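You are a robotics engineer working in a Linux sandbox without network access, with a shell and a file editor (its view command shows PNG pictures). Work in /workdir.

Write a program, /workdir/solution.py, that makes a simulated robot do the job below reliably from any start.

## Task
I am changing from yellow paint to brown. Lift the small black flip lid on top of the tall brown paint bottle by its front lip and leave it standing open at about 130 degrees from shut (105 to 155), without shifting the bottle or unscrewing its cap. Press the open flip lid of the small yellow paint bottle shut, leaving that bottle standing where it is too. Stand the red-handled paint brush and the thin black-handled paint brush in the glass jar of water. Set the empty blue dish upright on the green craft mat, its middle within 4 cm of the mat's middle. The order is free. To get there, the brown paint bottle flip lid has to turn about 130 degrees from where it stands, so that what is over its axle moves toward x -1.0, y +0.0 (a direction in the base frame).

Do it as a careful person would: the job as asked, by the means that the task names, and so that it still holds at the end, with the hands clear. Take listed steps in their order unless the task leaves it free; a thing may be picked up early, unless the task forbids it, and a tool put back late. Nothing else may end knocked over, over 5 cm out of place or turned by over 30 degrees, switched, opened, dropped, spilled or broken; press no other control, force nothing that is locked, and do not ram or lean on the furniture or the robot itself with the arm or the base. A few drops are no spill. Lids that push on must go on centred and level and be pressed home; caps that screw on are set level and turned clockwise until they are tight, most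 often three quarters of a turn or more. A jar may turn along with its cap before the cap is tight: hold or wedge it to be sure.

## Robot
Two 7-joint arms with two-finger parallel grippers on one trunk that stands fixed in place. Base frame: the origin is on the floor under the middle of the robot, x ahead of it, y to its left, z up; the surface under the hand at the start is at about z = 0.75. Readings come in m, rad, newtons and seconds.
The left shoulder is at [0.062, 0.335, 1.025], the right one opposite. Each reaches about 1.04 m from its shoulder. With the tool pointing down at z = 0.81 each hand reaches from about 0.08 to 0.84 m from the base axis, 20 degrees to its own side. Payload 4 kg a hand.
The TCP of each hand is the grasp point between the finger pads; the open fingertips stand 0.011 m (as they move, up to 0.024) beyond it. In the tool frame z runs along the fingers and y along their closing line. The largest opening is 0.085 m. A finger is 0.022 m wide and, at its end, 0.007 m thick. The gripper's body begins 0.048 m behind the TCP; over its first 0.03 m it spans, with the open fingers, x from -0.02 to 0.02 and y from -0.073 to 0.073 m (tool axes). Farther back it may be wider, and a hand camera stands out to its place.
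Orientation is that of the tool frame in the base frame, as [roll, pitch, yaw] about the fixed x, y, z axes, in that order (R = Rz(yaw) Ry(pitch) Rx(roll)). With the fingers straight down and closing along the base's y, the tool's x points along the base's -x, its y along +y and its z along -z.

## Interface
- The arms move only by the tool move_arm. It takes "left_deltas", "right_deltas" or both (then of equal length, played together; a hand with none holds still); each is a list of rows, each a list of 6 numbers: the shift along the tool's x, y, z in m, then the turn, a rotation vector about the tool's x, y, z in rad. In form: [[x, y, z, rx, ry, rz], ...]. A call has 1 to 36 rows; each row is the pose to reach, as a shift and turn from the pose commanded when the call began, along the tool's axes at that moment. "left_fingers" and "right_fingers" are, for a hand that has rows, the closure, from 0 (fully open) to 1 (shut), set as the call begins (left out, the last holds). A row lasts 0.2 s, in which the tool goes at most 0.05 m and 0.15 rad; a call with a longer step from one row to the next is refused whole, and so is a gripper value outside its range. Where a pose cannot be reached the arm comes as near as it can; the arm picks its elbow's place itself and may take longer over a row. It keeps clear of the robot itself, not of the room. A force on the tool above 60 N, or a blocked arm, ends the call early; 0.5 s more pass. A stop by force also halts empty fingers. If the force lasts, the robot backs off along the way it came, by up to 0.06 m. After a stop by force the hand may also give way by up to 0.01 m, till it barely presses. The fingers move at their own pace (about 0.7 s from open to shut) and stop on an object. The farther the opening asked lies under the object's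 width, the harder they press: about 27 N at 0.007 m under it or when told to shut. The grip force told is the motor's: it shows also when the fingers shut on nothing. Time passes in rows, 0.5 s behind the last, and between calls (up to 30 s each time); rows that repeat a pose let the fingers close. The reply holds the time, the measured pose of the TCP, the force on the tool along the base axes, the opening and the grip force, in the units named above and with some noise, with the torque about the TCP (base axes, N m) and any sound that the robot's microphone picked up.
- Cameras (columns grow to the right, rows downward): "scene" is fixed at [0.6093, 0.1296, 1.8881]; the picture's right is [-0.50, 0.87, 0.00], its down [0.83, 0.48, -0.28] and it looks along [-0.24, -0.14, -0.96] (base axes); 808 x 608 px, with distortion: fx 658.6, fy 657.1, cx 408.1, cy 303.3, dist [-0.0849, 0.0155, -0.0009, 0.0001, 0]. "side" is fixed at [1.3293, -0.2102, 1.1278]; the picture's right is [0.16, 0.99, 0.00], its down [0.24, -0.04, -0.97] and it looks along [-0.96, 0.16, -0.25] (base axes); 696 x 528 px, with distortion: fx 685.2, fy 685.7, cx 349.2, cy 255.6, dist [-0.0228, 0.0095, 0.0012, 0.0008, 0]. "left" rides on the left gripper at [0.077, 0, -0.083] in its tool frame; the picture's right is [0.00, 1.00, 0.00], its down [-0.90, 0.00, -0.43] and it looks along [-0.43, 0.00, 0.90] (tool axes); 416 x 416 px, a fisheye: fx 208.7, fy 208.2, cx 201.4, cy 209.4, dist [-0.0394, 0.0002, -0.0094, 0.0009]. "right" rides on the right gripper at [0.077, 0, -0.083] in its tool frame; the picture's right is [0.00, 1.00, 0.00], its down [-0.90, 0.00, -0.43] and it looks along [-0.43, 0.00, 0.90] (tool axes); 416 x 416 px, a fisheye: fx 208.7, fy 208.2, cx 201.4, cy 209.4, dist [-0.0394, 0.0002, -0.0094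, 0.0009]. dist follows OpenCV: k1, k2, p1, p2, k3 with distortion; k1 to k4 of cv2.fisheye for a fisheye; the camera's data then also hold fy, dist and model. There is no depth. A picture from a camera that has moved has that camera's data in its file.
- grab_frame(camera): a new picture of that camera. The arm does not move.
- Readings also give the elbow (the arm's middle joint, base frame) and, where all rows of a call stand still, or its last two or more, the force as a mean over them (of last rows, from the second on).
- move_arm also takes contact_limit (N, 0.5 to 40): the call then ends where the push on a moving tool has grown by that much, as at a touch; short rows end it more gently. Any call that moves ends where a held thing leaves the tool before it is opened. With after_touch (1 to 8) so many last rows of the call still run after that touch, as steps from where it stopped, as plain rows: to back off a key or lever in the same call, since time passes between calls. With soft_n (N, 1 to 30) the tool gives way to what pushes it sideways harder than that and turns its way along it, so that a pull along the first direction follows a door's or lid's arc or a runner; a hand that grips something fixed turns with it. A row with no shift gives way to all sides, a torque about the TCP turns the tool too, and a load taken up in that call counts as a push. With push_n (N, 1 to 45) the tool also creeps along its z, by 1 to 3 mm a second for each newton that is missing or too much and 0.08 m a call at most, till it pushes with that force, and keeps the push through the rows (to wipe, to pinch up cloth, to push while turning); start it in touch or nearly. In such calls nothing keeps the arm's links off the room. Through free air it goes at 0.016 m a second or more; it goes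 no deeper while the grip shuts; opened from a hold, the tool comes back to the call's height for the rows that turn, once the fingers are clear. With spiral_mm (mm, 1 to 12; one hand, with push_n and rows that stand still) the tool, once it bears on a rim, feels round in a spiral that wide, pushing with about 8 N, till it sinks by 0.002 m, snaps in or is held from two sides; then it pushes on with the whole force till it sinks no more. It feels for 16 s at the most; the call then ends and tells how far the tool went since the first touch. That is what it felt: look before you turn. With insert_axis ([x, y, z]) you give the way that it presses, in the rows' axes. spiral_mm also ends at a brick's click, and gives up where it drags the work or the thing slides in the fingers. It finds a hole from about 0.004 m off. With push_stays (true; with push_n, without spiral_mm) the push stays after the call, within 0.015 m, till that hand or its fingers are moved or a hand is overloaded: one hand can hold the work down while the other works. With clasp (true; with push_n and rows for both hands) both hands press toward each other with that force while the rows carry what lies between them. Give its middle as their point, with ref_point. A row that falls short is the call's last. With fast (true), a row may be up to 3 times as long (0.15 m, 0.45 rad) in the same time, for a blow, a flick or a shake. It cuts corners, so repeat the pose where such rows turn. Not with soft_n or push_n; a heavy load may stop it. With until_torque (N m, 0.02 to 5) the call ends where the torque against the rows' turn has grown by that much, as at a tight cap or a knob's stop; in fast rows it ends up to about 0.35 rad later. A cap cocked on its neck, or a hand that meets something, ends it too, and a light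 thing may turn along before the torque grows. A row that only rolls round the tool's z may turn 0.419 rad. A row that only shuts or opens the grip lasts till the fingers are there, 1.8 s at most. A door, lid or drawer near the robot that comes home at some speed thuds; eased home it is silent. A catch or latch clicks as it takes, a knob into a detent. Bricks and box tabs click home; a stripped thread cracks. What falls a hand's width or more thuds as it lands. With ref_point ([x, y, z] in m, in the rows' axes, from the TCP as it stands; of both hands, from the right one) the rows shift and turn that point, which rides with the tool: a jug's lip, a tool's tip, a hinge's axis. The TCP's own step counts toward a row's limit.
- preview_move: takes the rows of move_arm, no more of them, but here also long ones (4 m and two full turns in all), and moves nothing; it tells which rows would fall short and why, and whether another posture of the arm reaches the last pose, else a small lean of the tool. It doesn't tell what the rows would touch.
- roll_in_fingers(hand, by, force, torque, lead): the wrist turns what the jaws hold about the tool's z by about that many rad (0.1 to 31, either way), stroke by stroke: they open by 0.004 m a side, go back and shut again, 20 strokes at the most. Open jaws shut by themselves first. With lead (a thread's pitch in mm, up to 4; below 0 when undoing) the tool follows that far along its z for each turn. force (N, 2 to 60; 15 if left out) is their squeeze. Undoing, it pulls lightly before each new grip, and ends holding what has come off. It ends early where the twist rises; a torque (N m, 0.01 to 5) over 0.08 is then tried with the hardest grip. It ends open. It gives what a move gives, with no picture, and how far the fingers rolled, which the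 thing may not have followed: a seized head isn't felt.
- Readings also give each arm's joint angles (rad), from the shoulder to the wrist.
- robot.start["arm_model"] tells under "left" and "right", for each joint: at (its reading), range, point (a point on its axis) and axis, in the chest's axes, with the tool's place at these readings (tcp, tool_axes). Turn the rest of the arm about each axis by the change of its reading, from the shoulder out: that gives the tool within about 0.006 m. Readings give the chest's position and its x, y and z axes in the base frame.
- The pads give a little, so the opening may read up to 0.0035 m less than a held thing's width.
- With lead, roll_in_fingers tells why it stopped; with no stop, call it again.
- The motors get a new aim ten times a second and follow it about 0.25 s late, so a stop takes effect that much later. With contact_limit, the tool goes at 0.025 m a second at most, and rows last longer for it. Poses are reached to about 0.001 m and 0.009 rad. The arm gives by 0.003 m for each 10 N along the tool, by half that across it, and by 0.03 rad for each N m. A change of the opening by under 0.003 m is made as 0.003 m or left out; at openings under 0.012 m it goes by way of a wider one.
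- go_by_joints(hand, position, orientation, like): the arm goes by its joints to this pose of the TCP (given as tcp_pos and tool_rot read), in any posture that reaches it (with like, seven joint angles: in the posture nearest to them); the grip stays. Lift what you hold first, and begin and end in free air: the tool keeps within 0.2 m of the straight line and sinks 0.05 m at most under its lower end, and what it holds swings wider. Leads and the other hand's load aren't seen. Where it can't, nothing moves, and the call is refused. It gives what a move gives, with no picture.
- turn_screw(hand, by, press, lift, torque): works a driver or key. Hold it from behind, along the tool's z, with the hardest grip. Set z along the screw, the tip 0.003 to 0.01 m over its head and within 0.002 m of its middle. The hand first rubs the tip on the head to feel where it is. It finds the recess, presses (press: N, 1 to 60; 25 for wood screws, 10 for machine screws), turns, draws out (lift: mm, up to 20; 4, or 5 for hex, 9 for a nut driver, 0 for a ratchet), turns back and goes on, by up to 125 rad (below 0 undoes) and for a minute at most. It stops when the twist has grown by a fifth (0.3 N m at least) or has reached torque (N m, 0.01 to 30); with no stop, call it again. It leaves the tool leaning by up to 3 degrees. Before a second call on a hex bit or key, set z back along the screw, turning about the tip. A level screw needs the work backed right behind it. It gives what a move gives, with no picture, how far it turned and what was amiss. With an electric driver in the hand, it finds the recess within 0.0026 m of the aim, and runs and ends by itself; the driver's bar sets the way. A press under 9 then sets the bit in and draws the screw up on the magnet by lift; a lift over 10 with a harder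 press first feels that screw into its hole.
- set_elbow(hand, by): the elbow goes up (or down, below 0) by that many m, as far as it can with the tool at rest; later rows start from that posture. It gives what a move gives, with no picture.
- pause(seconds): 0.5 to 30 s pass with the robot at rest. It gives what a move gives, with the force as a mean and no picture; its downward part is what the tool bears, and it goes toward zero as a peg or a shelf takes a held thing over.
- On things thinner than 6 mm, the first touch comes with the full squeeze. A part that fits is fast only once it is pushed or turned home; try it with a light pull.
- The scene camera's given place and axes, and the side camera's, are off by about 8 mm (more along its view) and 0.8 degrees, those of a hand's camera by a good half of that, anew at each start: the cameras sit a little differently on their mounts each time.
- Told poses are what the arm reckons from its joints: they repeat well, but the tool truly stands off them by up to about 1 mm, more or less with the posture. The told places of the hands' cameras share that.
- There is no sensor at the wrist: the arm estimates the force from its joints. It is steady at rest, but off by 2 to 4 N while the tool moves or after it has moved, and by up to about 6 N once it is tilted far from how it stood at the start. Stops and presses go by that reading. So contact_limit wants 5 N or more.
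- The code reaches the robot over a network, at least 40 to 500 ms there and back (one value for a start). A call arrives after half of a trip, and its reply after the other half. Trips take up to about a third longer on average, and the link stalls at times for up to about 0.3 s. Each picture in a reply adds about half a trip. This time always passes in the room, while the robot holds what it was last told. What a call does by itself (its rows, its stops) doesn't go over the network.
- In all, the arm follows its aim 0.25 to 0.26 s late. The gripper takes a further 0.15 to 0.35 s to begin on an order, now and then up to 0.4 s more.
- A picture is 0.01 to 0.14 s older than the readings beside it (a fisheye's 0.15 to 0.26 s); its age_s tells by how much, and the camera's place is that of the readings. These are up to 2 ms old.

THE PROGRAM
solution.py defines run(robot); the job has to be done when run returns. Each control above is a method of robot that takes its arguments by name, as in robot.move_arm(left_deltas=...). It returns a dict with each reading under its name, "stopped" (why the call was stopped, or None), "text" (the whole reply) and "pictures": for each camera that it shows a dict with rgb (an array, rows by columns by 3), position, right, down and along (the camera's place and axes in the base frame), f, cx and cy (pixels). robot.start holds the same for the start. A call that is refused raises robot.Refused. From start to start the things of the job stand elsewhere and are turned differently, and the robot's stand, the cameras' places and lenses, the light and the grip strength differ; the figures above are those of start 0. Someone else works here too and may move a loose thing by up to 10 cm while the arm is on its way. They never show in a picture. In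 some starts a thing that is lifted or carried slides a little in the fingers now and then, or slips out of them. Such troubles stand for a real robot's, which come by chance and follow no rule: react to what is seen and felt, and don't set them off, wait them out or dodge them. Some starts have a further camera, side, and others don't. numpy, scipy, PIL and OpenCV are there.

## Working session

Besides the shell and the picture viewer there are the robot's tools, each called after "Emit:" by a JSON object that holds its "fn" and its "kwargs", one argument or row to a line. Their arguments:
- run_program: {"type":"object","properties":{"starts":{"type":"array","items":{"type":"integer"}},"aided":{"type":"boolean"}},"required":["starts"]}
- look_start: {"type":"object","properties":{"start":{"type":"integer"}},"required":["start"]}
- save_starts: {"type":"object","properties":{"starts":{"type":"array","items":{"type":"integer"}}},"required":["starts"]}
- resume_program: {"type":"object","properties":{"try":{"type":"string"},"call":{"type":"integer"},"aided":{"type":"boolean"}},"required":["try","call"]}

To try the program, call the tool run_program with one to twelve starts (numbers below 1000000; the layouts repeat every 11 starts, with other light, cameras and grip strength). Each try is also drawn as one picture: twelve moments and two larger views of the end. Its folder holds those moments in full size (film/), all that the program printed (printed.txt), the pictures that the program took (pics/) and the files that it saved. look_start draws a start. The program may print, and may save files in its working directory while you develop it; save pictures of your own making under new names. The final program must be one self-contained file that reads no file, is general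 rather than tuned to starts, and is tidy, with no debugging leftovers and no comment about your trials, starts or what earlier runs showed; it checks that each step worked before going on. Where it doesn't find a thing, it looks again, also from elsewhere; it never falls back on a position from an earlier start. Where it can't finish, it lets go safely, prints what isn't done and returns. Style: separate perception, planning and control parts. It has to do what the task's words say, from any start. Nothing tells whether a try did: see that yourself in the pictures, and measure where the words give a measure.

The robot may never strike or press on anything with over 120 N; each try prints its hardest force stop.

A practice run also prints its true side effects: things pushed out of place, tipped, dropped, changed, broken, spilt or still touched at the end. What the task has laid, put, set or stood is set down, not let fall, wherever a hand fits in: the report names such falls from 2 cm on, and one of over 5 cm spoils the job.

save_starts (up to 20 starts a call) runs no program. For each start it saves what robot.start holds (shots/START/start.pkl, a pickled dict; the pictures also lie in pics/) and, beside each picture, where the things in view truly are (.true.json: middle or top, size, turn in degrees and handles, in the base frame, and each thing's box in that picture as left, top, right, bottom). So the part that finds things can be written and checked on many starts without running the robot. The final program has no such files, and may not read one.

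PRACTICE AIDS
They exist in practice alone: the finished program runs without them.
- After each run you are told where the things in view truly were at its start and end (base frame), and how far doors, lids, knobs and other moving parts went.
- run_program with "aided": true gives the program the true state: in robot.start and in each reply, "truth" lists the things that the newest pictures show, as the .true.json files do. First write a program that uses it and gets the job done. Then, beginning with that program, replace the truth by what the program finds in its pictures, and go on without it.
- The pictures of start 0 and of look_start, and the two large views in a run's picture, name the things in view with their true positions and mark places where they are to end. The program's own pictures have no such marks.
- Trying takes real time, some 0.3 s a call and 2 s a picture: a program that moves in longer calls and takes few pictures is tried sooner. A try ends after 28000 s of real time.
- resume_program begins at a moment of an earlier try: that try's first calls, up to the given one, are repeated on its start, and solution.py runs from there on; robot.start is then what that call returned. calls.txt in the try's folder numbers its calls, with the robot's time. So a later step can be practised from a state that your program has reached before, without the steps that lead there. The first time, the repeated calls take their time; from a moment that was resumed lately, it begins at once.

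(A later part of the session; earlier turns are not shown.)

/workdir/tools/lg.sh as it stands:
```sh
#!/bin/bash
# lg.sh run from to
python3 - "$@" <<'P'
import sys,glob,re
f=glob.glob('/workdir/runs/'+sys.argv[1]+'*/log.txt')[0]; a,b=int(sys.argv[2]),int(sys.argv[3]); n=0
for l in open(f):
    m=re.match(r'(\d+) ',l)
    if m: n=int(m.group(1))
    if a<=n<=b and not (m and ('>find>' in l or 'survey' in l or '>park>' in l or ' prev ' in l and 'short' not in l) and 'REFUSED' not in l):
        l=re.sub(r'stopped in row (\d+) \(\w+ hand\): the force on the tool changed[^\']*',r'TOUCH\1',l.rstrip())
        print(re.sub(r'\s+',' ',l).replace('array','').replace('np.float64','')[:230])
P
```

```bash
cd /workdir; tools/lg.sh 016_start58 200 222; echo ------; tools/lg.sh 016_start102 200 216; echo -----; tools/lg.sh 016_start103 245 262
```

```text
201 t389 r move open_brown>steadied>move [0.6348 0.097 0.8622] F[-4. -2.7 -3.5] w0.0699
 TRUE brown~cap [0.636, 0.101, 0.889] 0; brown~tle [0.636, 0.101, 0.822] 0
202 t391 r move open_brown>steadied>take>grip [0.6357 0.0964 0.8633] F[-2.8 -3.3 -0.2] w0.0517
 TRUE brown~lid [0.638, 0.102, 0.9] -0.0; brown~cap [0.637, 0.102, 0.889] 0; brown~tle [0.637, 0.102, 0.821] 0
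203 t392 r move open_brown>steadied>lean [0.6365 0.097 0.8632] F[-6.5 -7. 15. ] w0.0517
204 t396 l move open_brown>move [0.667 0.0986 0.9364] F[-3.6 2.3 -1. ] w0.0848
 TRUE brown~lid [0.637, 0.102, 0.9] -0.0; brown~tle [0.637, 0.102, 0.822] 0
205 t398 l move open_brown>feel [0.6605 0.099 0.9371] F[-1.7 2.3 -0.5] w0.0848
 TRUE brown~lid [0.637, 0.103, 0.9] -0.0; brown~cap [0.636, 0.103, 0.889] 1
206 t399 l move open_brown>pry>lean [0.66 0.0991 0.9375] F[-1.7 1.4 -3.8] w0.0853
 TRUE brown~lid [0.636, 0.103, 0.9] -0.0; brown~tle [0.637, 0.103, 0.822] 1
207 t400 l move open_brown>pry>lean [0.66 0.0996 0.9397] F[-0.5 -0.1 -5.5] w0.0853
 TRUE brown~lid [0.637, 0.103, 0.9] 1.1; brown~tle [0.637, 0.103, 0.822] 0
208 t401 l move open_brown>pry>lean [0.6605 0.0991 0.9428] F[-2.1 1. -5. ] w0.0853
 TRUE brown~lid [0.636, 0.103, 0.9] 2.0; brown~tle [0.637, 0.103, 0.822] 1
209 t402 l move open_brown>pry>lean [0.6603 0.0995 0.9435] F[-1.3 0.3 -7.4] w0.0853
 TRUE brown~lid [0.635, 0.103, 0.905] 23.4; brown~cap [0.637, 0.103, 0.889] 0; brown~tle [0.637, 0.103, 0.821] 0
210 t403 l move open_brown>pry>lean [0.6587 0.0983 0.9516] F[-7.6 1.6 -2.6] w0.0848
 TRUE brown~lid [0.634, 0.103, 0.907] 33.2
211 t405 l move open_brown>move [0.6645 0.0984 0.9541] F[-8. 1.3 -1.1] w0.0848
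 TRUE brown~lid [0.631, 0.104, 0.907] 33.2; brown~cap [0.635, 0.104, 0.89] 1; brown~tle [0.636, 0.104, 0.822] 1
212 t409 l move open_brown>move [0.6538 0.0992 0.9518] F[-4.1 2. -1.1] w0.0848 ["TOUCH15's line, as far along as t"]
213 t411 l move open_brown>lean [0.6782 0.0982 0.9509] F[-6.2 1.5 -1.2] w0.0848
 TRUE brown~tle [0.636, 0.103, 0.822] 1
214 t412 l move open_brown>steadied>withdraw>move [0.6783 0.1491 0.9512] F[-5.8 0.8 -1.9] w0.0848
215 t414 l move open_brown>steadied>withdraw>rise>move [0.6781 0.1484 1.0672] F[-4.8 0.4 -3.3] w0.0848
 TRUE brown~lid [0.631, 0.104, 0.919] 33.1; brown~cap [0.635, 0.104, 0.901] 1; brown~tle [0.636, 0.103, 0.834] 1
216 t415 r move open_brown>steadied>lean [0.6347 0.0987 0.8754] F[-5.2 -3.7 -4.6] w0.0517
!!! Trying to open the brown bottle's lid: the hand was stopped: TOUCH15's line, as far along as the tool got
 TRUE brown~lid [0.633, 0.102, 0.907] 33.1; brown~cap [0.637, 0.102, 0.889] 0; brown~tle [0.637, 0.102, 0.822] 0
217 t418 r move withdraw>withdraw>put_back>feel [0.6359 0.097 0.8632] F[-4. -2.3 -1.9] w0.0517 ["TOUCH9's line, as far along as t"]
 TRUE brown~lid [0.633, 0.101, 0.907] 33.1; brown~cap [0.636, 0.101, 0.889] 0; brown~tle [0.636, 0.101, 0.821] 0
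218 t420 r move withdraw>withdraw>put_back>release>grip [0.636 0.097 0.8634] F[-4.2 -1.4 -0.2] w0.0699
219 t421 r move withdraw>withdraw>move [0.6186 0.0516 0.8734] F[-4. -2.9 -2. ] w0.0699
220 t423 r move withdraw>withdraw>rise>move [0.6192 0.0506 1.0292] F[-4.2 -1.8 -2.8] w0.0699
------
201 t399 r move open_brown>steadied>move [0.6373 0.0969 0.8623] F[ 1.8 -0.3 2.5] w0.0699
 TRUE brown~lid [0.638, 0.101, 0.9] -0.0; brown~cap [0.638, 0.101, 0.889] 0; brown~tle [0.638, 0.101, 0.822] 0
202 t401 r move open_brown>steadied>take>grip [0.6372 0.0968 0.8619] F[ 1.8 -0.4 2.3] w0.0513
 TRUE brown~lid [0.639, 0.101, 0.9] -0.0; brown~tle [0.638, 0.101, 0.821] 0
203 t402 r move open_brown>steadied>lean [0.6375 0.0974 0.8619] F[-0.1 -2.2 16.4] w0.0513
204 t406 l move open_brown>move [0.6062 0.0966 0.9352] F[-4.4 -2. -4.6] w0.0853
 TRUE brown~cap [0.639, 0.101, 0.889] 0; brown~tle [0.639, 0.101, 0.822] 0
205 t409 l move open_brown>feel [0.6151 0.0979 0.9363] F[-5.6 -2.1 -4.7] w0.0853
 TRUE brown~lid [0.639, 0.102, 0.9] -0.0; brown~cap [0.639, 0.102, 0.889] 0; brown~tle [0.639, 0.102, 0.822] 0
206 t410 l move open_brown>pry>lean [0.6152 0.0981 0.938 ] F[-4. -2.9 -5.8] w0.0853
 TRUE brown~lid [0.64, 0.102, 0.9] -0.0
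207 t410 l move open_brown>pry>lean [0.6154 0.0983 0.9417] F[-4.9 0.4 -6.5] w0.0853
208 t411 l move open_brown>pry>lean [0.6156 0.0981 0.9452] F[-5.2 -2.5 -6.4] w0.0853
 TRUE brown~tle [0.639, 0.102, 0.821] 0
209 t412 l move open_brown>pry>lean [0.6154 0.0979 0.9484] F[-5.5 -2.8 -6.4] w0.0853
210 t415 l move open_brown>lean [0.5917 0.0966 0.9483] F[-0.2 -1.5 -3.6] w0.0853
211 t416 l move open_brown>steadied>withdraw>move [0.5892 0.1467 0.948 ] F[-3.5 -2.7 -4. ] w0.0853
212 t417 l move open_brown>steadied>withdraw>rise>move [0.5881 0.1471 1.0674] F[-2.9 -2.2 -4.8] w0.0853
 TRUE brown~lid [0.638, 0.101, 0.9] -0.0; brown~cap [0.638, 0.101, 0.889] 0; brown~tle [0.638, 0.101, 0.822] 0
213 t419 r move open_brown>steadied>lean [0.637 0.0968 0.862 ] F[ 2.2 -0.7 2.5] w0.0513
!!! Trying to open the brown bottle's lid: the finger missed the lip
 TRUE brown~lid [0.638, 0.1, 0.9] -0.0; brown~cap [0.638, 0.1, 0.889] 0; brown~tle [0.638, 0.1, 0.821] 0
214 t420 r move withdraw>withdraw>put_back>release>grip [0.6372 0.0967 0.862 ] F[ 1.9 -0.9 2.2] w0.0699
215 t422 r move withdraw>withdraw>move [0.627 0.0488 0.8723] F[1.4 0.1 1.3] w0.0699
216 t424 r move withdraw>withdraw>rise>move [0.6274 0.0496 1.0297] F[1.3 0.3 0.2] w0.0699
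-----
245 t488 r move open_brown>steadied>move [0.5853 0.1463 0.8614] F[-0.6 2. 1.8] w0.0703
 TRUE brown~lid [0.587, 0.151, 0.9] -0.0; brown~cap [0.587, 0.151, 0.889] 0; brown~tle [0.587, 0.151, 0.822] 0
246 t490 r move open_brown>steadied>take>grip [0.5855 0.1466 0.8619] F[0. 2.1 2.7] w0.0517
 TRUE brown~lid [0.588, 0.151, 0.9] -0.0; brown~tle [0.587, 0.151, 0.821] 0
247 t491 r move open_brown>steadied>lean [0.5861 0.1467 0.8618] F[-2. 0. 16.] w0.0517
248 t494 l move open_brown>move [0.6174 0.1478 0.9351] F[0.9 1.1 1.8] w0.0853
 TRUE brown~lid [0.587, 0.152, 0.9] -0.0; brown~cap [0.587, 0.152, 0.889] 0; brown~tle [0.587, 0.151, 0.822] 0
249 t497 l move open_brown>feel [0.6104 0.1476 0.9362] F[5.4 0.8 4.3] w0.0853
 TRUE brown~cap [0.586, 0.152, 0.889] 1; brown~tle [0.587, 0.152, 0.822] 0
250 t498 l move open_brown>pry>lean [0.61 0.1479 0.9369] F[5.7 0.1 0. ] w0.0853
 TRUE brown~lid [0.586, 0.152, 0.9] -0.0; brown~tle [0.587, 0.152, 0.822] 1
251 t498 l move open_brown>pry>lean [0.6099 0.148 0.9374] F[ 5.9 -0.1 -3.3] w0.0853
 TRUE brown~lid [0.587, 0.153, 0.9] 1.1; brown~cap [0.587, 0.153, 0.889] 1; brown~tle [0.587, 0.153, 0.822] 0
252 t499 l move open_brown>pry>lean [0.6105 0.148 0.9436] F[ 6.4 0.5 -0.2] w0.0853
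 TRUE brown~lid [0.586, 0.153, 0.901] 3.2; brown~cap [0.586, 0.153, 0.889] 1; brown~tle [0.587, 0.153, 0.822] 1
253 t500 l move open_brown>pry>lean [0.6097 0.1479 0.9449] F[ 6.9 0.9 -2.4] w0.0853
 TRUE brown~lid [0.586, 0.153, 0.904] 19.9; brown~cap [0.587, 0.153, 0.889] 0; brown~tle [0.587, 0.152, 0.822] 0
254 t501 l move open_brown>pry>lean [0.6097 0.1469 0.9513] F[3.3 1.8 1.8] w0.0853
 TRUE brown~lid [0.585, 0.153, 0.906] 27.3; brown~tle [0.588, 0.153, 0.821] 0
255 t503 l move open_brown>move [0.6141 0.1471 0.9531] F[1. 0.5 2.3] w0.0853
 TRUE brown~lid [0.581, 0.154, 0.906] 27.3; brown~cap [0.584, 0.154, 0.89] 1; brown~tle [0.586, 0.153, 0.822] 1
256 t507 l move open_brown>move [0.6048 0.1497 0.9492] F[4.6 1.8 3.5] w0.0853 ["TOUCH15's line, as far along as t"]
 TRUE brown~lid [0.582, 0.154, 0.906] 27.3; brown~cap [0.585, 0.153, 0.89] 1; brown~tle [0.587, 0.153, 0.822] 1
257 t509 l move open_brown>lean [0.6288 0.1476 0.9483] F[0.6 1.5 1.8] w0.0853
258 t511 l move open_brown>steadied>withdraw>move [0.629 0.1973 0.9492] F[1.8 0. 3. ] w0.0853
259 t513 l move open_brown>steadied>withdraw>rise>move [0.6298 0.1968 1.0664] F[1.6 2.2 2.8] w0.0853
 TRUE brown~lid [0.582, 0.154, 0.918] 27.3; brown~cap [0.585, 0.154, 0.902] 1; brown~tle [0.586, 0.153, 0.834] 1
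260 t514 r move open_brown>steadied>lean [0.5843 0.1494 0.874 ] F[-0.3 1.8 -0.3] w0.0517
!!! Trying to open the brown bottle's lid: the hand was stopped: TOUCH15's line, as far along as the tool got
 TRUE brown~lid [0.584, 0.152, 0.906] 27.3; brown~cap [0.587, 0.152, 0.889] 1; brown~tle [0.587, 0.151, 0.822] 1
261 t517 r move withdraw>withdraw>put_back>feel [0.5854 0.147 0.8618] F[-1.4 2.1 2.3] w0.0517 ["TOUCH9's line, as far along as t"]
 TRUE brown~lid [0.585, 0.15, 0.906] 27.3; brown~cap [0.587, 0.15, 0.889] 0; brown~tle [0.587, 0.15, 0.821] 0
262 t519 r move withdraw>withdraw>put_back>release>grip [0.5854 0.147 0.8619] F[-1.6 1.9 2.5] w0.0699
```

```bash
cd /workdir; tools/lg.sh 016_start58 340 530 | cut -c1-200
```

```text
 TRUE woode~bee [0.825, -0.355, 0.753] 0; woode~bee [0.81, -0.31, 0.753] 0; woode~bee [0.835, -0.265, 0.753] 0
 TRUE woode~bee [0.825, -0.355, 0.753] 0; woode~bee [0.81, -0.31, 0.753] 0; woode~bee [0.835, -0.265, 0.753] 0
 TRUE woode~bee [0.825, -0.355, 0.753] 0; woode~bee [0.81, -0.31, 0.753] 0; woode~bee [0.835, -0.265, 0.753] 0
 TRUE woode~bee [0.81, -0.31, 0.753] 0
 TRUE woode~bee [0.825, -0.355, 0.753] 0; woode~bee [0.835, -0.265, 0.753] 0
 TRUE woode~bee [0.81, -0.31, 0.753] 0; woode~bee [0.825, -0.355, 0.753] 0; woode~bee [0.835, -0.265, 0.753] 0
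 TRUE woode~bee [0.81, -0.31, 0.753] 0; woode~bee [0.825, -0.355, 0.753] 0; woode~bee [0.835, -0.265, 0.753] 0
 TRUE woode~bee [0.81, -0.31, 0.753] 0; woode~bee [0.825, -0.355, 0.753] 0; woode~bee [0.835, -0.265, 0.753] 0
 TRUE woode~bee [0.81, -0.31, 0.753] 0; woode~bee [0.825, -0.355, 0.753] 0; woode~bee [0.835, -0.265, 0.753] 0
 TRUE woode~bee [0.81, -0.31, 0.753] 0; woode~bee [0.825, -0.355, 0.753] 0; woode~bee [0.835, -0.265, 0.753] 0
 # find black brush {'tip': ([ 0.7764, -0.1879, 0.7545]), 'axis': ([ 0.0161, -0.9999, 0. ])} (2s)
 # best_pinch 0.124 open 0.0130 off 0.0027 slack -0.0055 (0s)
 # best_pinch 0.036 open 0.0180 off 0.0007 slack 0.0090 (0s)
 # plan right cost 0.020 z0 [ 0.07 0. -1. ] end [ 0.534 -0.118 0.785] z [ 0. 0. -1.] (7s)
 TRUE woode~bee [0.81, -0.31, 0.753] 0; woode~bee [0.825, -0.355, 0.753] 0; woode~bee [0.835, -0.265, 0.753] 0
355 t671 r move stand_brush>lay_clear>take_brush>begin>travel>rise>move [ 0.7227 -0.3035 1.002 ] F[-1.4 -0.8 0.6] w0.0853
 TRUE woode~bee [0.81, -0.31, 0.753] 0
356 t680 r go_b stand_brush>lay_clear>take_brush>begin>travel>swing [ 0.7316 -0.231 1.0047] F[ 0.5 -1.6 1. ] w0.0853
 TRUE woode~bee [0.835, -0.265, 0.753] 0; woode~bee [0.81, -0.31, 0.753] 0
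 TRUE woode~bee [0.835, -0.265, 0.753] 0; woode~bee [0.81, -0.31, 0.753] 0; woode~bee [0.825, -0.355, 0.753] 0
358 t683 r move stand_brush>lay_clear>take_brush>begin>travel>move [ 0.7707 -0.2229 0.8544] F[-0.5 -0.3 0.4] w0.0853
 TRUE woode~bee [0.835, -0.265, 0.753] 0; woode~bee [0.81, -0.31, 0.753] 0; woode~bee [0.825, -0.355, 0.753] 0
 TRUE woode~bee [0.835, -0.265, 0.753] 0; woode~bee [0.81, -0.31, 0.753] 0; woode~bee [0.825, -0.355, 0.753] 0
 # best_pinch 0.036 open 0.0190 off 0.0002 slack 0.0110 (0s)
 TRUE woode~bee [0.835, -0.265, 0.753] 0; woode~bee [0.81, -0.31, 0.753] 0; woode~bee [0.825, -0.355, 0.753] 0
361 t686 r move stand_brush>lay_clear>take_brush>grip [ 0.7707 -0.223 0.8541] F[-0.3 -0.7 0.8] w0.0189
 TRUE woode~bee [0.835, -0.265, 0.753] 0; woode~bee [0.81, -0.31, 0.753] 0; woode~bee [0.825, -0.355, 0.753] 0
 HELD round [55. -1. 46.] tilt 89
362 t688 r move stand_brush>lay_clear>take_brush>move [ 0.7743 -0.2205 0.7995] F[-1.2 -1.4 0. ] w0.0189
 TRUE woode~bee [0.835, -0.265, 0.753] 0; woode~bee [0.81, -0.31, 0.753] 0; woode~bee [0.825, -0.355, 0.753] 0
 HELD round [55. 0. 22.] tilt 89
363 t692 r move stand_brush>lay_clear>take_brush>feel [ 0.7769 -0.2205 0.7763] F[-0.7 -1. 0.8] w0.0189 ["TOUCH16's line, as far along as "]
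 TRUE round~ush [0.778, -0.275, 0.754] 89; woode~bee [0.835, -0.265, 0.753] 0; woode~bee [0.81, -0.31, 0.753] 0; woode~bee [0.825, -0.355, 0.753] 0
 HELD round [55. 1. 23.] tilt 89
364 t693 r move stand_brush>lay_clear>take_brush>take>grip [ 0.7767 -0.2202 0.7762] F[-0.7 -2.6 1.8] w0.0067
 TRUE round~ush [0.557, -0.16, 0.892] 89
 HELD round [54. -1. 23.] tilt 89
365 t699 r move stand_brush>lay_clear>carry>move [ 0.5045 -0.1734 0.9147] F[-0.6 -1.4 1. ] w0.0067
 TRUE round~ush [0.504, -0.134, 0.774] 89
 HELD round [54. -1. 22.] tilt 89
366 t701 r move stand_brush>lay_clear>carry>move [ 0.4586 -0.163 0.7962] F[-0.5 0.3 0.4] w0.0067
 TRUE round~ush [0.505, -0.134, 0.754] 90
 HELD round [54. -1. 22.] tilt 90
367 t704 r move stand_brush>lay_clear>feel [ 0.459 -0.1627 0.7755] F[ 0.4 -0.3 -0.3] w0.0063 ["TOUCH13's line, as far along as "]
 TRUE round~ush [0.505, -0.134, 0.754] 89
368 t706 r move stand_brush>lay_clear>release>grip [ 0.4589 -0.1628 0.7755] F[ 0.4 -0.3 -0.3] w0.016
369 t707 r move withdraw>withdraw>move [ 0.459 -0.1627 0.8253] F[-0.3 -1.7 -0.3] w0.016
370 t709 r move withdraw>withdraw>rise>move [ 0.4585 -0.1621 1.0025] F[-1.9 -0.4 0.7] w0.016
 # find jar {'foot': ([ 0.5455, -0.3375, 0.7505])} (0s)
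 # is_standing black brush False {'tip': ([ 0.4284, -0.1811, 0.7534]), 'axis': ([0.8561, 0.5167, 0.007 ])} (1s)
 # find black brush {'tip': ([ 0.43 , -0.1803, 0.7545]), 'axis': ([0.8567, 0.5158, 0. ])} (1s)
 # best_pinch 0.124 open 0.0175 off 0.0000 slack 0.0120 (0s)
 # plan right cost 0.011 z0 [ 0. 0. -1.] end [ 0.549 -0.292 0.902] z [-0.22 -0.9 -0.37] (11s)
397 t758 r move stand_brush>take_brush>begin>travel>rise>move [ 0.5488 -0.1577 1.0017] F[-0.9 -2. 1.8] w0.0853
398 t770 r go_b stand_brush>take_brush>begin>travel>swing [ 0.5368 -0.1161 1.0016] F[-0.7 0.3 1. ] w0.0853
399 t770 r prev stand_brush>take_brush>begin>travel>reaches [ 0.5368 -0.1161 1.0016] F[-0.7 0.3 1. ] w0.0853 ['right hand would fall short: row 20, 21, 22, 23, 24, 25, 26, 27, 28, 29, 30, 31, 32 (row 
!!! Trying to stand the black brush in the jar: the way is out of reach
 # find jar {'foot': ([ 0.5455, -0.3375, 0.7505])} (0s)
 # is_standing black brush False {'tip': ([ 0.43 , -0.1803, 0.7545]), 'axis': ([0.8567, 0.5158, 0. ])} (1s)
 # find black brush {'tip': ([ 0.4295, -0.1803, 0.7545]), 'axis': ([0.8574, 0.5147, 0. ])} (2s)
 # best_pinch 0.124 open 0.0175 off 0.0000 slack 0.0120 (0s)
 # plan right cost 0.011 z0 [ 0. 0. -1.] end [ 0.549 -0.292 0.902] z [-0.22 -0.9 -0.37] (16s)
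425 t828 r move stand_brush>take_brush>begin>travel>rise>move [ 0.5518 -0.1567 1.0021] F[-2.1 -1.1 1.1] w0.0853
426 t840 r go_b stand_brush>take_brush>begin>travel>swing [ 0.5361 -0.1164 1.0012] F[ 0.1 -0.8 0.7] w0.0853
427 t840 r prev stand_brush>take_brush>begin>travel>reaches [ 0.5361 -0.1164 1.0012] F[ 0.1 -0.8 0.7] w0.0853 ['right hand would fall short: row 20, 21, 22, 23, 24, 25, 26, 27, 28, 29, 30, 31, 32 (row
!!! Trying to stand the black brush in the jar: the way is out of reach
 # find jar {'foot': ([ 0.5455, -0.3375, 0.7505])} (1s)
 # is_standing black brush False {'tip': ([ 0.4295, -0.1803, 0.7545]), 'axis': ([0.8574, 0.5147, 0. ])} (2s)
 # find black brush {'tip': ([ 0.4303, -0.1812, 0.7545]), 'axis': ([0.8536, 0.521 , 0. ])} (2s)
 # best_pinch 0.124 open 0.0175 off 0.0000 slack 0.0120 (0s)
 # plan right cost 0.011 z0 [ 0. 0. -1.] end [ 0.548 -0.292 0.902] z [-0.22 -0.9 -0.37] (17s)
453 t899 r move stand_brush>take_brush>begin>travel>rise>move [ 0.5501 -0.1561 1.0009] F[-1.5 -0.2 0.8] w0.0853
454 t911 r go_b stand_brush>take_brush>begin>travel>swing [ 0.536 -0.1165 1.0014] F[-1. -1.9 1. ] w0.0853
455 t911 r prev stand_brush>take_brush>begin>travel>reaches [ 0.536 -0.1165 1.0014] F[-1. -1.9 1. ] w0.0853 ['right hand would fall short: row 20, 21, 22, 23, 24, 25, 26, 27, 28, 29, 30, 31, 32 (row 2
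!!! Trying to stand the black brush in the jar: the way is out of reach
 # find jar {'foot': ([ 0.5455, -0.3375, 0.7505])} (1s)
 # is_standing black brush False {'tip': ([ 0.4303, -0.1812, 0.7545]), 'axis': ([0.8536, 0.521 , 0. ])} (1s)
 # find black brush {'tip': ([ 0.4301, -0.1807, 0.7545]), 'axis': ([0.8543, 0.5198, 0. ])} (2s)
 # best_pinch 0.124 open 0.0175 off 0.0000 slack 0.0120 (0s)
 # plan right cost 0.011 z0 [ 0. 0. -1.] end [ 0.548 -0.292 0.902] z [-0.22 -0.9 -0.37] (17s)
481 t970 r move stand_brush>take_brush>begin>travel>rise>move [ 0.5511 -0.1567 1.0021] F[-2.3 -0.7 0.3] w0.0853
482 t982 r go_b stand_brush>take_brush>begin>travel>swing [ 0.5359 -0.1166 1.0013] F[-1.1 -1.5 -1.1] w0.0853
483 t982 r prev stand_brush>take_brush>begin>travel>reaches [ 0.5359 -0.1166 1.0013] F[-1.1 -1.5 -1.1] w0.0853 ['right hand would fall short: row 20, 21, 22, 23, 24, 25, 26, 27, 28, 29, 30, 31, 32 (ro
!!! Trying to stand the black brush in the jar: the way is out of reach
 # find jar {'foot': ([ 0.5455, -0.3375, 0.7505])} (1s)
 # is_standing black brush False {'tip': ([ 0.4301, -0.1807, 0.7545]), 'axis': ([0.8543, 0.5198, 0. ])} (2s)
 # find black brush {'tip': ([ 0.4296, -0.1805, 0.7545]), 'axis': ([0.8572, 0.5149, 0. ])} (2s)
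 # best_pinch 0.124 open 0.0175 off 0.0000 slack 0.0120 (0s)
 # plan right cost 0.008 z0 [ 0. 0. -1.] end [ 0.547 -0.402 0.898] z [-0.02 0.97 -0.26] (13s)
509 t1037 r move stand_brush>take_brush>begin>travel>rise>move [ 0.5507 -0.1561 1.0024] F[-0.6 -1.3 0.9] w0.0853
510 t1049 r go_b stand_brush>take_brush>begin>travel>swing [ 0.536 -0.1169 1.0017] F[-1.3 -2. 0.6] w0.0853
512 t1051 r move stand_brush>take_brush>begin>travel>move [ 0.5354 -0.1162 0.8544] F[-0.7 -1.5 -0.1] w0.0853
 # best_pinch 0.124 open 0.0175 off 0.0000 slack 0.0120 (0s)
515 t1054 r move stand_brush>take_brush>grip [ 0.5353 -0.1161 0.8546] F[-0.8 -1.4 -0.1] w0.0172
 HELD round [36. -0. 45.] tilt 89
516 t1056 r move stand_brush>take_brush>move [ 0.5362 -0.1154 0.799 ] F[-0.2 -0.1 0.6] w0.0172
 HELD round [37. 1. 21.] tilt 89
 HELD yello [-47. -74. 11.] tilt 0
517 t1060 r move stand_brush>take_brush>feel [ 0.5371 -0.1159 0.775 ] F[-0.8 -2.1 1.6] w0.0172 ["TOUCH15's line, as far along as "]
 HELD round [37. 1. 21.] tilt 89
 HELD yello [-46. -74. 11.] tilt 0
518 t1061 r move stand_brush>take_brush>take>grip [ 0.5372 -0.1157 0.7751] F[-0.7 -1.9 1.3] w0.0063
 TRUE round~ush [0.543, -0.296, 0.975] 89
 HELD round [36. 1. 22.] tilt 89
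519 t1066 r move stand_brush>carry>move [ 0.5434 -0.2603 0.9974] F[-0.6 -1.3 0.1] w0.0063
 TRUE round~ush [0.544, -0.296, 0.975] 89
 HELD round [36. -0. 22.] tilt 89
 HELD round [36. -0. 22.] tilt 89
 TRUE round~ush [0.545, -0.313, 1.001] 164
 HELD round [36. -0. 22.] tilt 164
522 t1070 r move stand_brush>carry>move [ 0.545 -0.3247 1.0413] F[-5. -1.6 -3.4] w0.0063
 TRUE round~ush [0.545, -0.314, 1.001] 164
 HELD round [36. 0. 21.] tilt 164
 HELD round [36. 0. 21.] tilt 164
 TRUE flat ~ush [0.542, -0.354, 0.837] 150; round~ush [0.546, -0.317, 0.911] 164
 HELD round [36. 0. 22.] tilt 164
525 t1077 r move stand_brush>feel [ 0.5462 -0.3288 0.9509] F[-3.8 -0.3 -0.9] w0.0063
 TRUE flat ~ush [0.552, -0.354, 0.837] 150; round~ush [0.544, -0.324, 0.875] 167
 HELD flat [81. -7. 4.] tilt 150
 HELD round [36. 0. 23.] tilt 167
526 t1080 r move stand_brush>feel [ 0.5446 -0.3367 0.9162] F[-3.7 -1.4 -1.7] w0.0063 ["TOUCH11's line, as far along as "]
!!! Trying to stand the black brush in the jar: the brush met something on its way into the jar
 TRUE round~ush [0.545, -0.312, 0.992] 167
 HELD round [36. 1. 24.] tilt 167
527 t1085 r move withdraw>withdraw>put_back>move [ 0.5457 -0.3254 1.0332] F[-3.1 -2.9 -2.1] w0.0063
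 TRUE round~ush [0.504, -0.134, 0.947] 92
 HELD round [37. 1. 23.] tilt 92
528 t1091 r move withdraw>withdraw>put_back>move [ 0.536 -0.1161 0.9699] F[ 0.4 -2.4 -1.2] w0.0063
 TRUE round~ush [0.505, -0.134, 0.772] 92
 HELD round [37. 1. 23.] tilt 92
529 t1093 r move withdraw>withdraw>put_back>move [ 0.5372 -0.1155 0.7951] F[-0.4 0.1 0.3] w0.0063
 TRUE round~ush [0.506, -0.134, 0.754] 89
 HELD round [37. 1. 21.] tilt 89
 HELD yello [-46. -74. 12.] tilt 0
530 t1097 r move withdraw>withdraw>put_back>feel [ 0.5378 -0.1157 0.7753] F[-1.7 -1.4 2. ] w0.0063 ["TOUCH13's line, as far along as "]
```

```bash
cd /workdir; grep -h "fall short" runs/016*/log.txt | cut -c100-420 | sort | uniq -c | head; grep -h -A2 "^399 " runs/016_start58/calls.txt | cut -c1-600; echo; tools/lg.sh 016_start102 335 420 | grep -v "woode~bee" | cut -c1-200; grep -n '!!!\|# find\|# plan' runs/016_start102/log.txt | tail -32 | cut -c1-200
```

```text
      1  0.5] w0.0853 ['right hand would fall short: row 20, 21, 22, 23, 24, 25, 26, 27, 28, 29, 30, 31, 32 (row 20: joint 6, 7 at its end (1 is at the shoulder); short by 0.']
      1 -0.3] w0.0853 ['right hand would fall short: row 20, 21, 22, 23, 24, 25, 26, 27, 28, 29, 30, 31, 32 (row 20: joint 6, 7 at its end (1 is at the shoulder); short by 0.']
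      1 -0.7] w0.0853 ['right hand would fall short: row 20, 21, 22, 23, 24, 25, 26, 27, 28, 29, 30, 31, 32 (row 20: joint 6, 7 at its end (1 is at the shoulder); short by 0.']
      1 -0.9] w0.0853 ['right hand would fall short: row 20, 21, 22, 23, 24, 25, 26, 27, 28, 29, 30, 31, 32 (row 20: joint 6, 7 at its end (1 is at the shoulder); short by 0.']
      1 -1. ] w0.0848 ['right hand would fall short: row 20, 21, 22, 23, 24, 25, 26, 27, 28, 29, 30, 31, 32 (row 20: joint 6, 7 at its end (1 is at the shoulder); short by 0.']
      1 0.7] w0.0853 ['right hand would fall short: row 20, 21, 22, 23, 24, 25, 26, 27, 28, 29, 30, 31, 32 (row 20: joint 6, 7 at its end (1 is at the shoulder); short by 0.']
      2 1. ] w0.0853 ['right hand would fall short: row 20, 21, 22, 23, 24, 25, 26, 27, 28, 29, 30, 31, 32 (row 20: joint 6, 7 at its end (1 is at the shoulder); short by 0.']
      1 1.1] w0.0853 ['right hand would fall short: row 20, 21, 22, 23, 24, 25, 26, 27, 28, 29, 30, 31, 32 (row 20: joint 6, 7 at its end (1 is at the shoulder); short by 0.']
399 769.8 s preview_move
400 783.6 s go_by_joints
401 784.8 s pause

 # find jar {'foot': ([ 0.5455, -0.336 , 0.7504])} (1s)
 # is_standing red brush True {'tip': ([ 0.5555, -0.3077, 0.7574]), 'axis': ([-0.1438, -0.4888, 0.8605])} (2s)
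 # find jar {'foot': ([ 0.5455, -0.336 , 0.7504])} (0s)
 # is_standing black brush False {'tip': ([ 0.7758, -0.1872, 0.7544]), 'axis': ([ 0.0117, -0.9999, 0. ])} (1s)
 # find black brush {'tip': ([ 0.7756, -0.1873, 0.7544]), 'axis': ([ 0.0153, -0.9999, 0. ])} (2s)
 # best_pinch 0.156 open 0.0130 off 0.0033 slack -0.0050 (0s)
 # best_pinch 0.036 open 0.0183 off 0.0006 slack 0.0095 (0s)
 # plan right cost 0.018 z0 [ 0.07 0. -1. ] end [ 0.446 -0.167 0.785] z [ 0. 0. -1.] (8s)
356 t680 r move stand_brush>lay_clear>take_brush>begin>travel>rise>move [ 0.7209 -0.3037 1.0017] F[ 0.1 -0.1 -0.8] w0.0853
357 t689 r go_b stand_brush>lay_clear>take_brush>begin>travel>swing [ 0.7302 -0.2299 1.0044] F[ 1. 0.4 -0.7] w0.0853
359 t691 r move stand_brush>lay_clear>take_brush>begin>travel>move [ 0.771 -0.2221 0.8544] F[ 0.7 -0.6 0.5] w0.0853
 # best_pinch 0.036 open 0.0185 off 0.0005 slack 0.0100 (0s)
362 t695 r move stand_brush>lay_clear>take_brush>grip [ 0.7708 -0.2224 0.8544] F[ 0.3 -0.7 0.7] w0.0188
 HELD round [54. -1. 45.] tilt 89
363 t697 r move stand_brush>lay_clear>take_brush>move [ 0.7736 -0.2217 0.7994] F[ 0.2 0.1 -0.3] w0.0188
 HELD round [54. -1. 21.] tilt 89
364 t701 r move stand_brush>lay_clear>take_brush>feel [ 0.7757 -0.2213 0.7752] F[-0.1 -0.7 -0.3] w0.0191 ["TOUCH17's line, as far along as "]
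 HELD round [54. 0. 21.] tilt 89
365 t703 r move stand_brush>lay_clear>take_brush>take>grip [ 0.7758 -0.2213 0.7752] F[ 0.3 -0.4 -1. ] w0.0067
366 t705 r move stand_brush>lay_clear>carry>move [ 0.767 -0.2241 0.8937] F[-0.1 0.5 -1. ] w0.0 ['stopped in row 7 (right hand): the held thing left the tool; the commanded pose is now the measured one
!!! Trying to stand the black brush in the jar: what the hand held has slipped out
367 t706 r move withdraw>withdraw>move [ 0.7635 -0.2241 0.9435] F[ 0.1 0.6 -0.9] w0.0
368 t707 r move withdraw>withdraw>rise>move [ 0.734 -0.2285 1.0045] F[-0.5 0.2 -0.7] w0.0
 # find jar {'foot': ([ 0.5455, -0.336 , 0.7504])} (0s)
 # is_standing black brush False {'tip': ([ 0.7656, -0.1341, 0.7544]), 'axis': ([ 0.0153, -0.9999, 0. ])} (1s)
170:   # find brown bottle {'foot': array([0.6375, 0.0973, 0.7504]), 'front': 0.0, 'swing': 0.0} (0s)
172:   # plan left cost 0.000 z0 [-0.02 -1.   -0.  ] end [0.65  0.197 0.989] z [-0.02 -1.   -0.  ] (0s)
173:   # plan right cost 0.000 z0 [ 0.35  0.91 -0.21] end [0.635 0.096 0.863] z [ 0.35  0.91 -0.21] (0s)
230:   # find brown bottle {'foot': array([0.6371, 0.0983, 0.7504]), 'front': 0.0, 'swing': 0.0} (0s)
239:   # find jar {'foot': array([ 0.5455, -0.336 ,  0.7504])} (1s)
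249:   # find red brush {'tip': array([ 0.6637, -0.1814,  0.7544]), 'axis': array([ 0.0004, -1.    ,  0.    ])} (2s)
251:   # plan right cost 0.000 z0 [ 0.  0. -1.] end [ 0.555 -0.301  0.928] z [-0.24 -0.9  -0.37] (0s)
300:   # find jar {'foot': array([ 0.5455, -0.336 ,  0.7504])} (1s)
302:   # find jar {'foot': array([ 0.5455, -0.336 ,  0.7504])} (0s)
320:   # find black brush {'tip': array([ 0.7756, -0.1873,  0.7544]), 'axis': array([ 0.0153, -0.9999,  0.    ])} (2s)
323:   # plan right cost 0.018 z0 [ 0.07  0.   -1.  ] end [ 0.446 -0.167  0.785] z [ 0.  0. -1.] (8s)
348:!!! Trying to stand the black brush in the jar: what the hand held has slipped out
359:   # find jar {'foot': array([ 0.5455, -0.336 ,  0.7504])} (0s)
496:!!! Trying to stand the black brush in the jar: the black brush isn't found
504:   # find yellow bottle {'foot': array([ 0.5195, -0.2008,  0.7504]), 'front': 0.0, 'swing': 0.0} (0s)
512:   # find mat {'foot': array([0.502 , 0.3   , 0.7504])} (0s)
518:   # find dish {'foot': array([0.5016, 0.3001, 0.7504])} (0s)
525:   # find brown bottle {'foot': array([0.6384, 0.0984, 0.7504]), 'front': 0.0, 'swing': 0.0} (0s)
527:   # find jar {'foot': array([ 0.5455, -0.336 ,  0.7504])} (0s)
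529:   # find jar {'foot': array([ 0.5455, -0.336 ,  0.7504])} (0s)
607:   # find black brush {'tip': array([ 0.7724, -0.1851,  0.7651]), 'axis': array([ 0.0655, -0.9979, -0.0002])} (26s)
610:   # plan right cost 0.018 z0 [ 0.07  0.   -1.  ] end [ 0.447 -0.169  0.785] z [ 0.  0. -1.] (9s)
636:!!! Trying to stand the black brush in the jar: the fingers came to 0.000 m, which isn't the thing's width
647:   # find jar {'foot': array([ 0.5455, -0.336 ,  0.7504])} (1s)
665:   # find black brush {'tip': array([ 0.7757, -0.184 ,  0.7544]), 'axis': array([ 0.0665, -0.9978,  0.    ])} (2s)
668:   # plan right cost 0.020 z0 [ 0.07  0.   -1.  ] end [ 0.518 -0.116  0.785] z [ 0.  0. -1.] (8s)
709:   # find jar {'foot': array([ 0.5455, -0.336 ,  0.7504])} (1s)
716:   # find black brush {'tip': array([ 0.4164, -0.1852,  0.7544]), 'axis': array([0.8314, 0.5557, 0.    ])} (2s)
718:   # plan right cost 0.011 z0 [ 0.  0. -1.] end [ 0.546 -0.29   0.902] z [-0.18 -0.91 -0.37] (14s)
722:!!! Trying to stand the black brush in the jar: the way is out of reach
727:   # find jar {'foot': array([ 0.5455, -0.336 ,  0.7504])} (1s)
729:!!! ^^^^^^^^^^^
```

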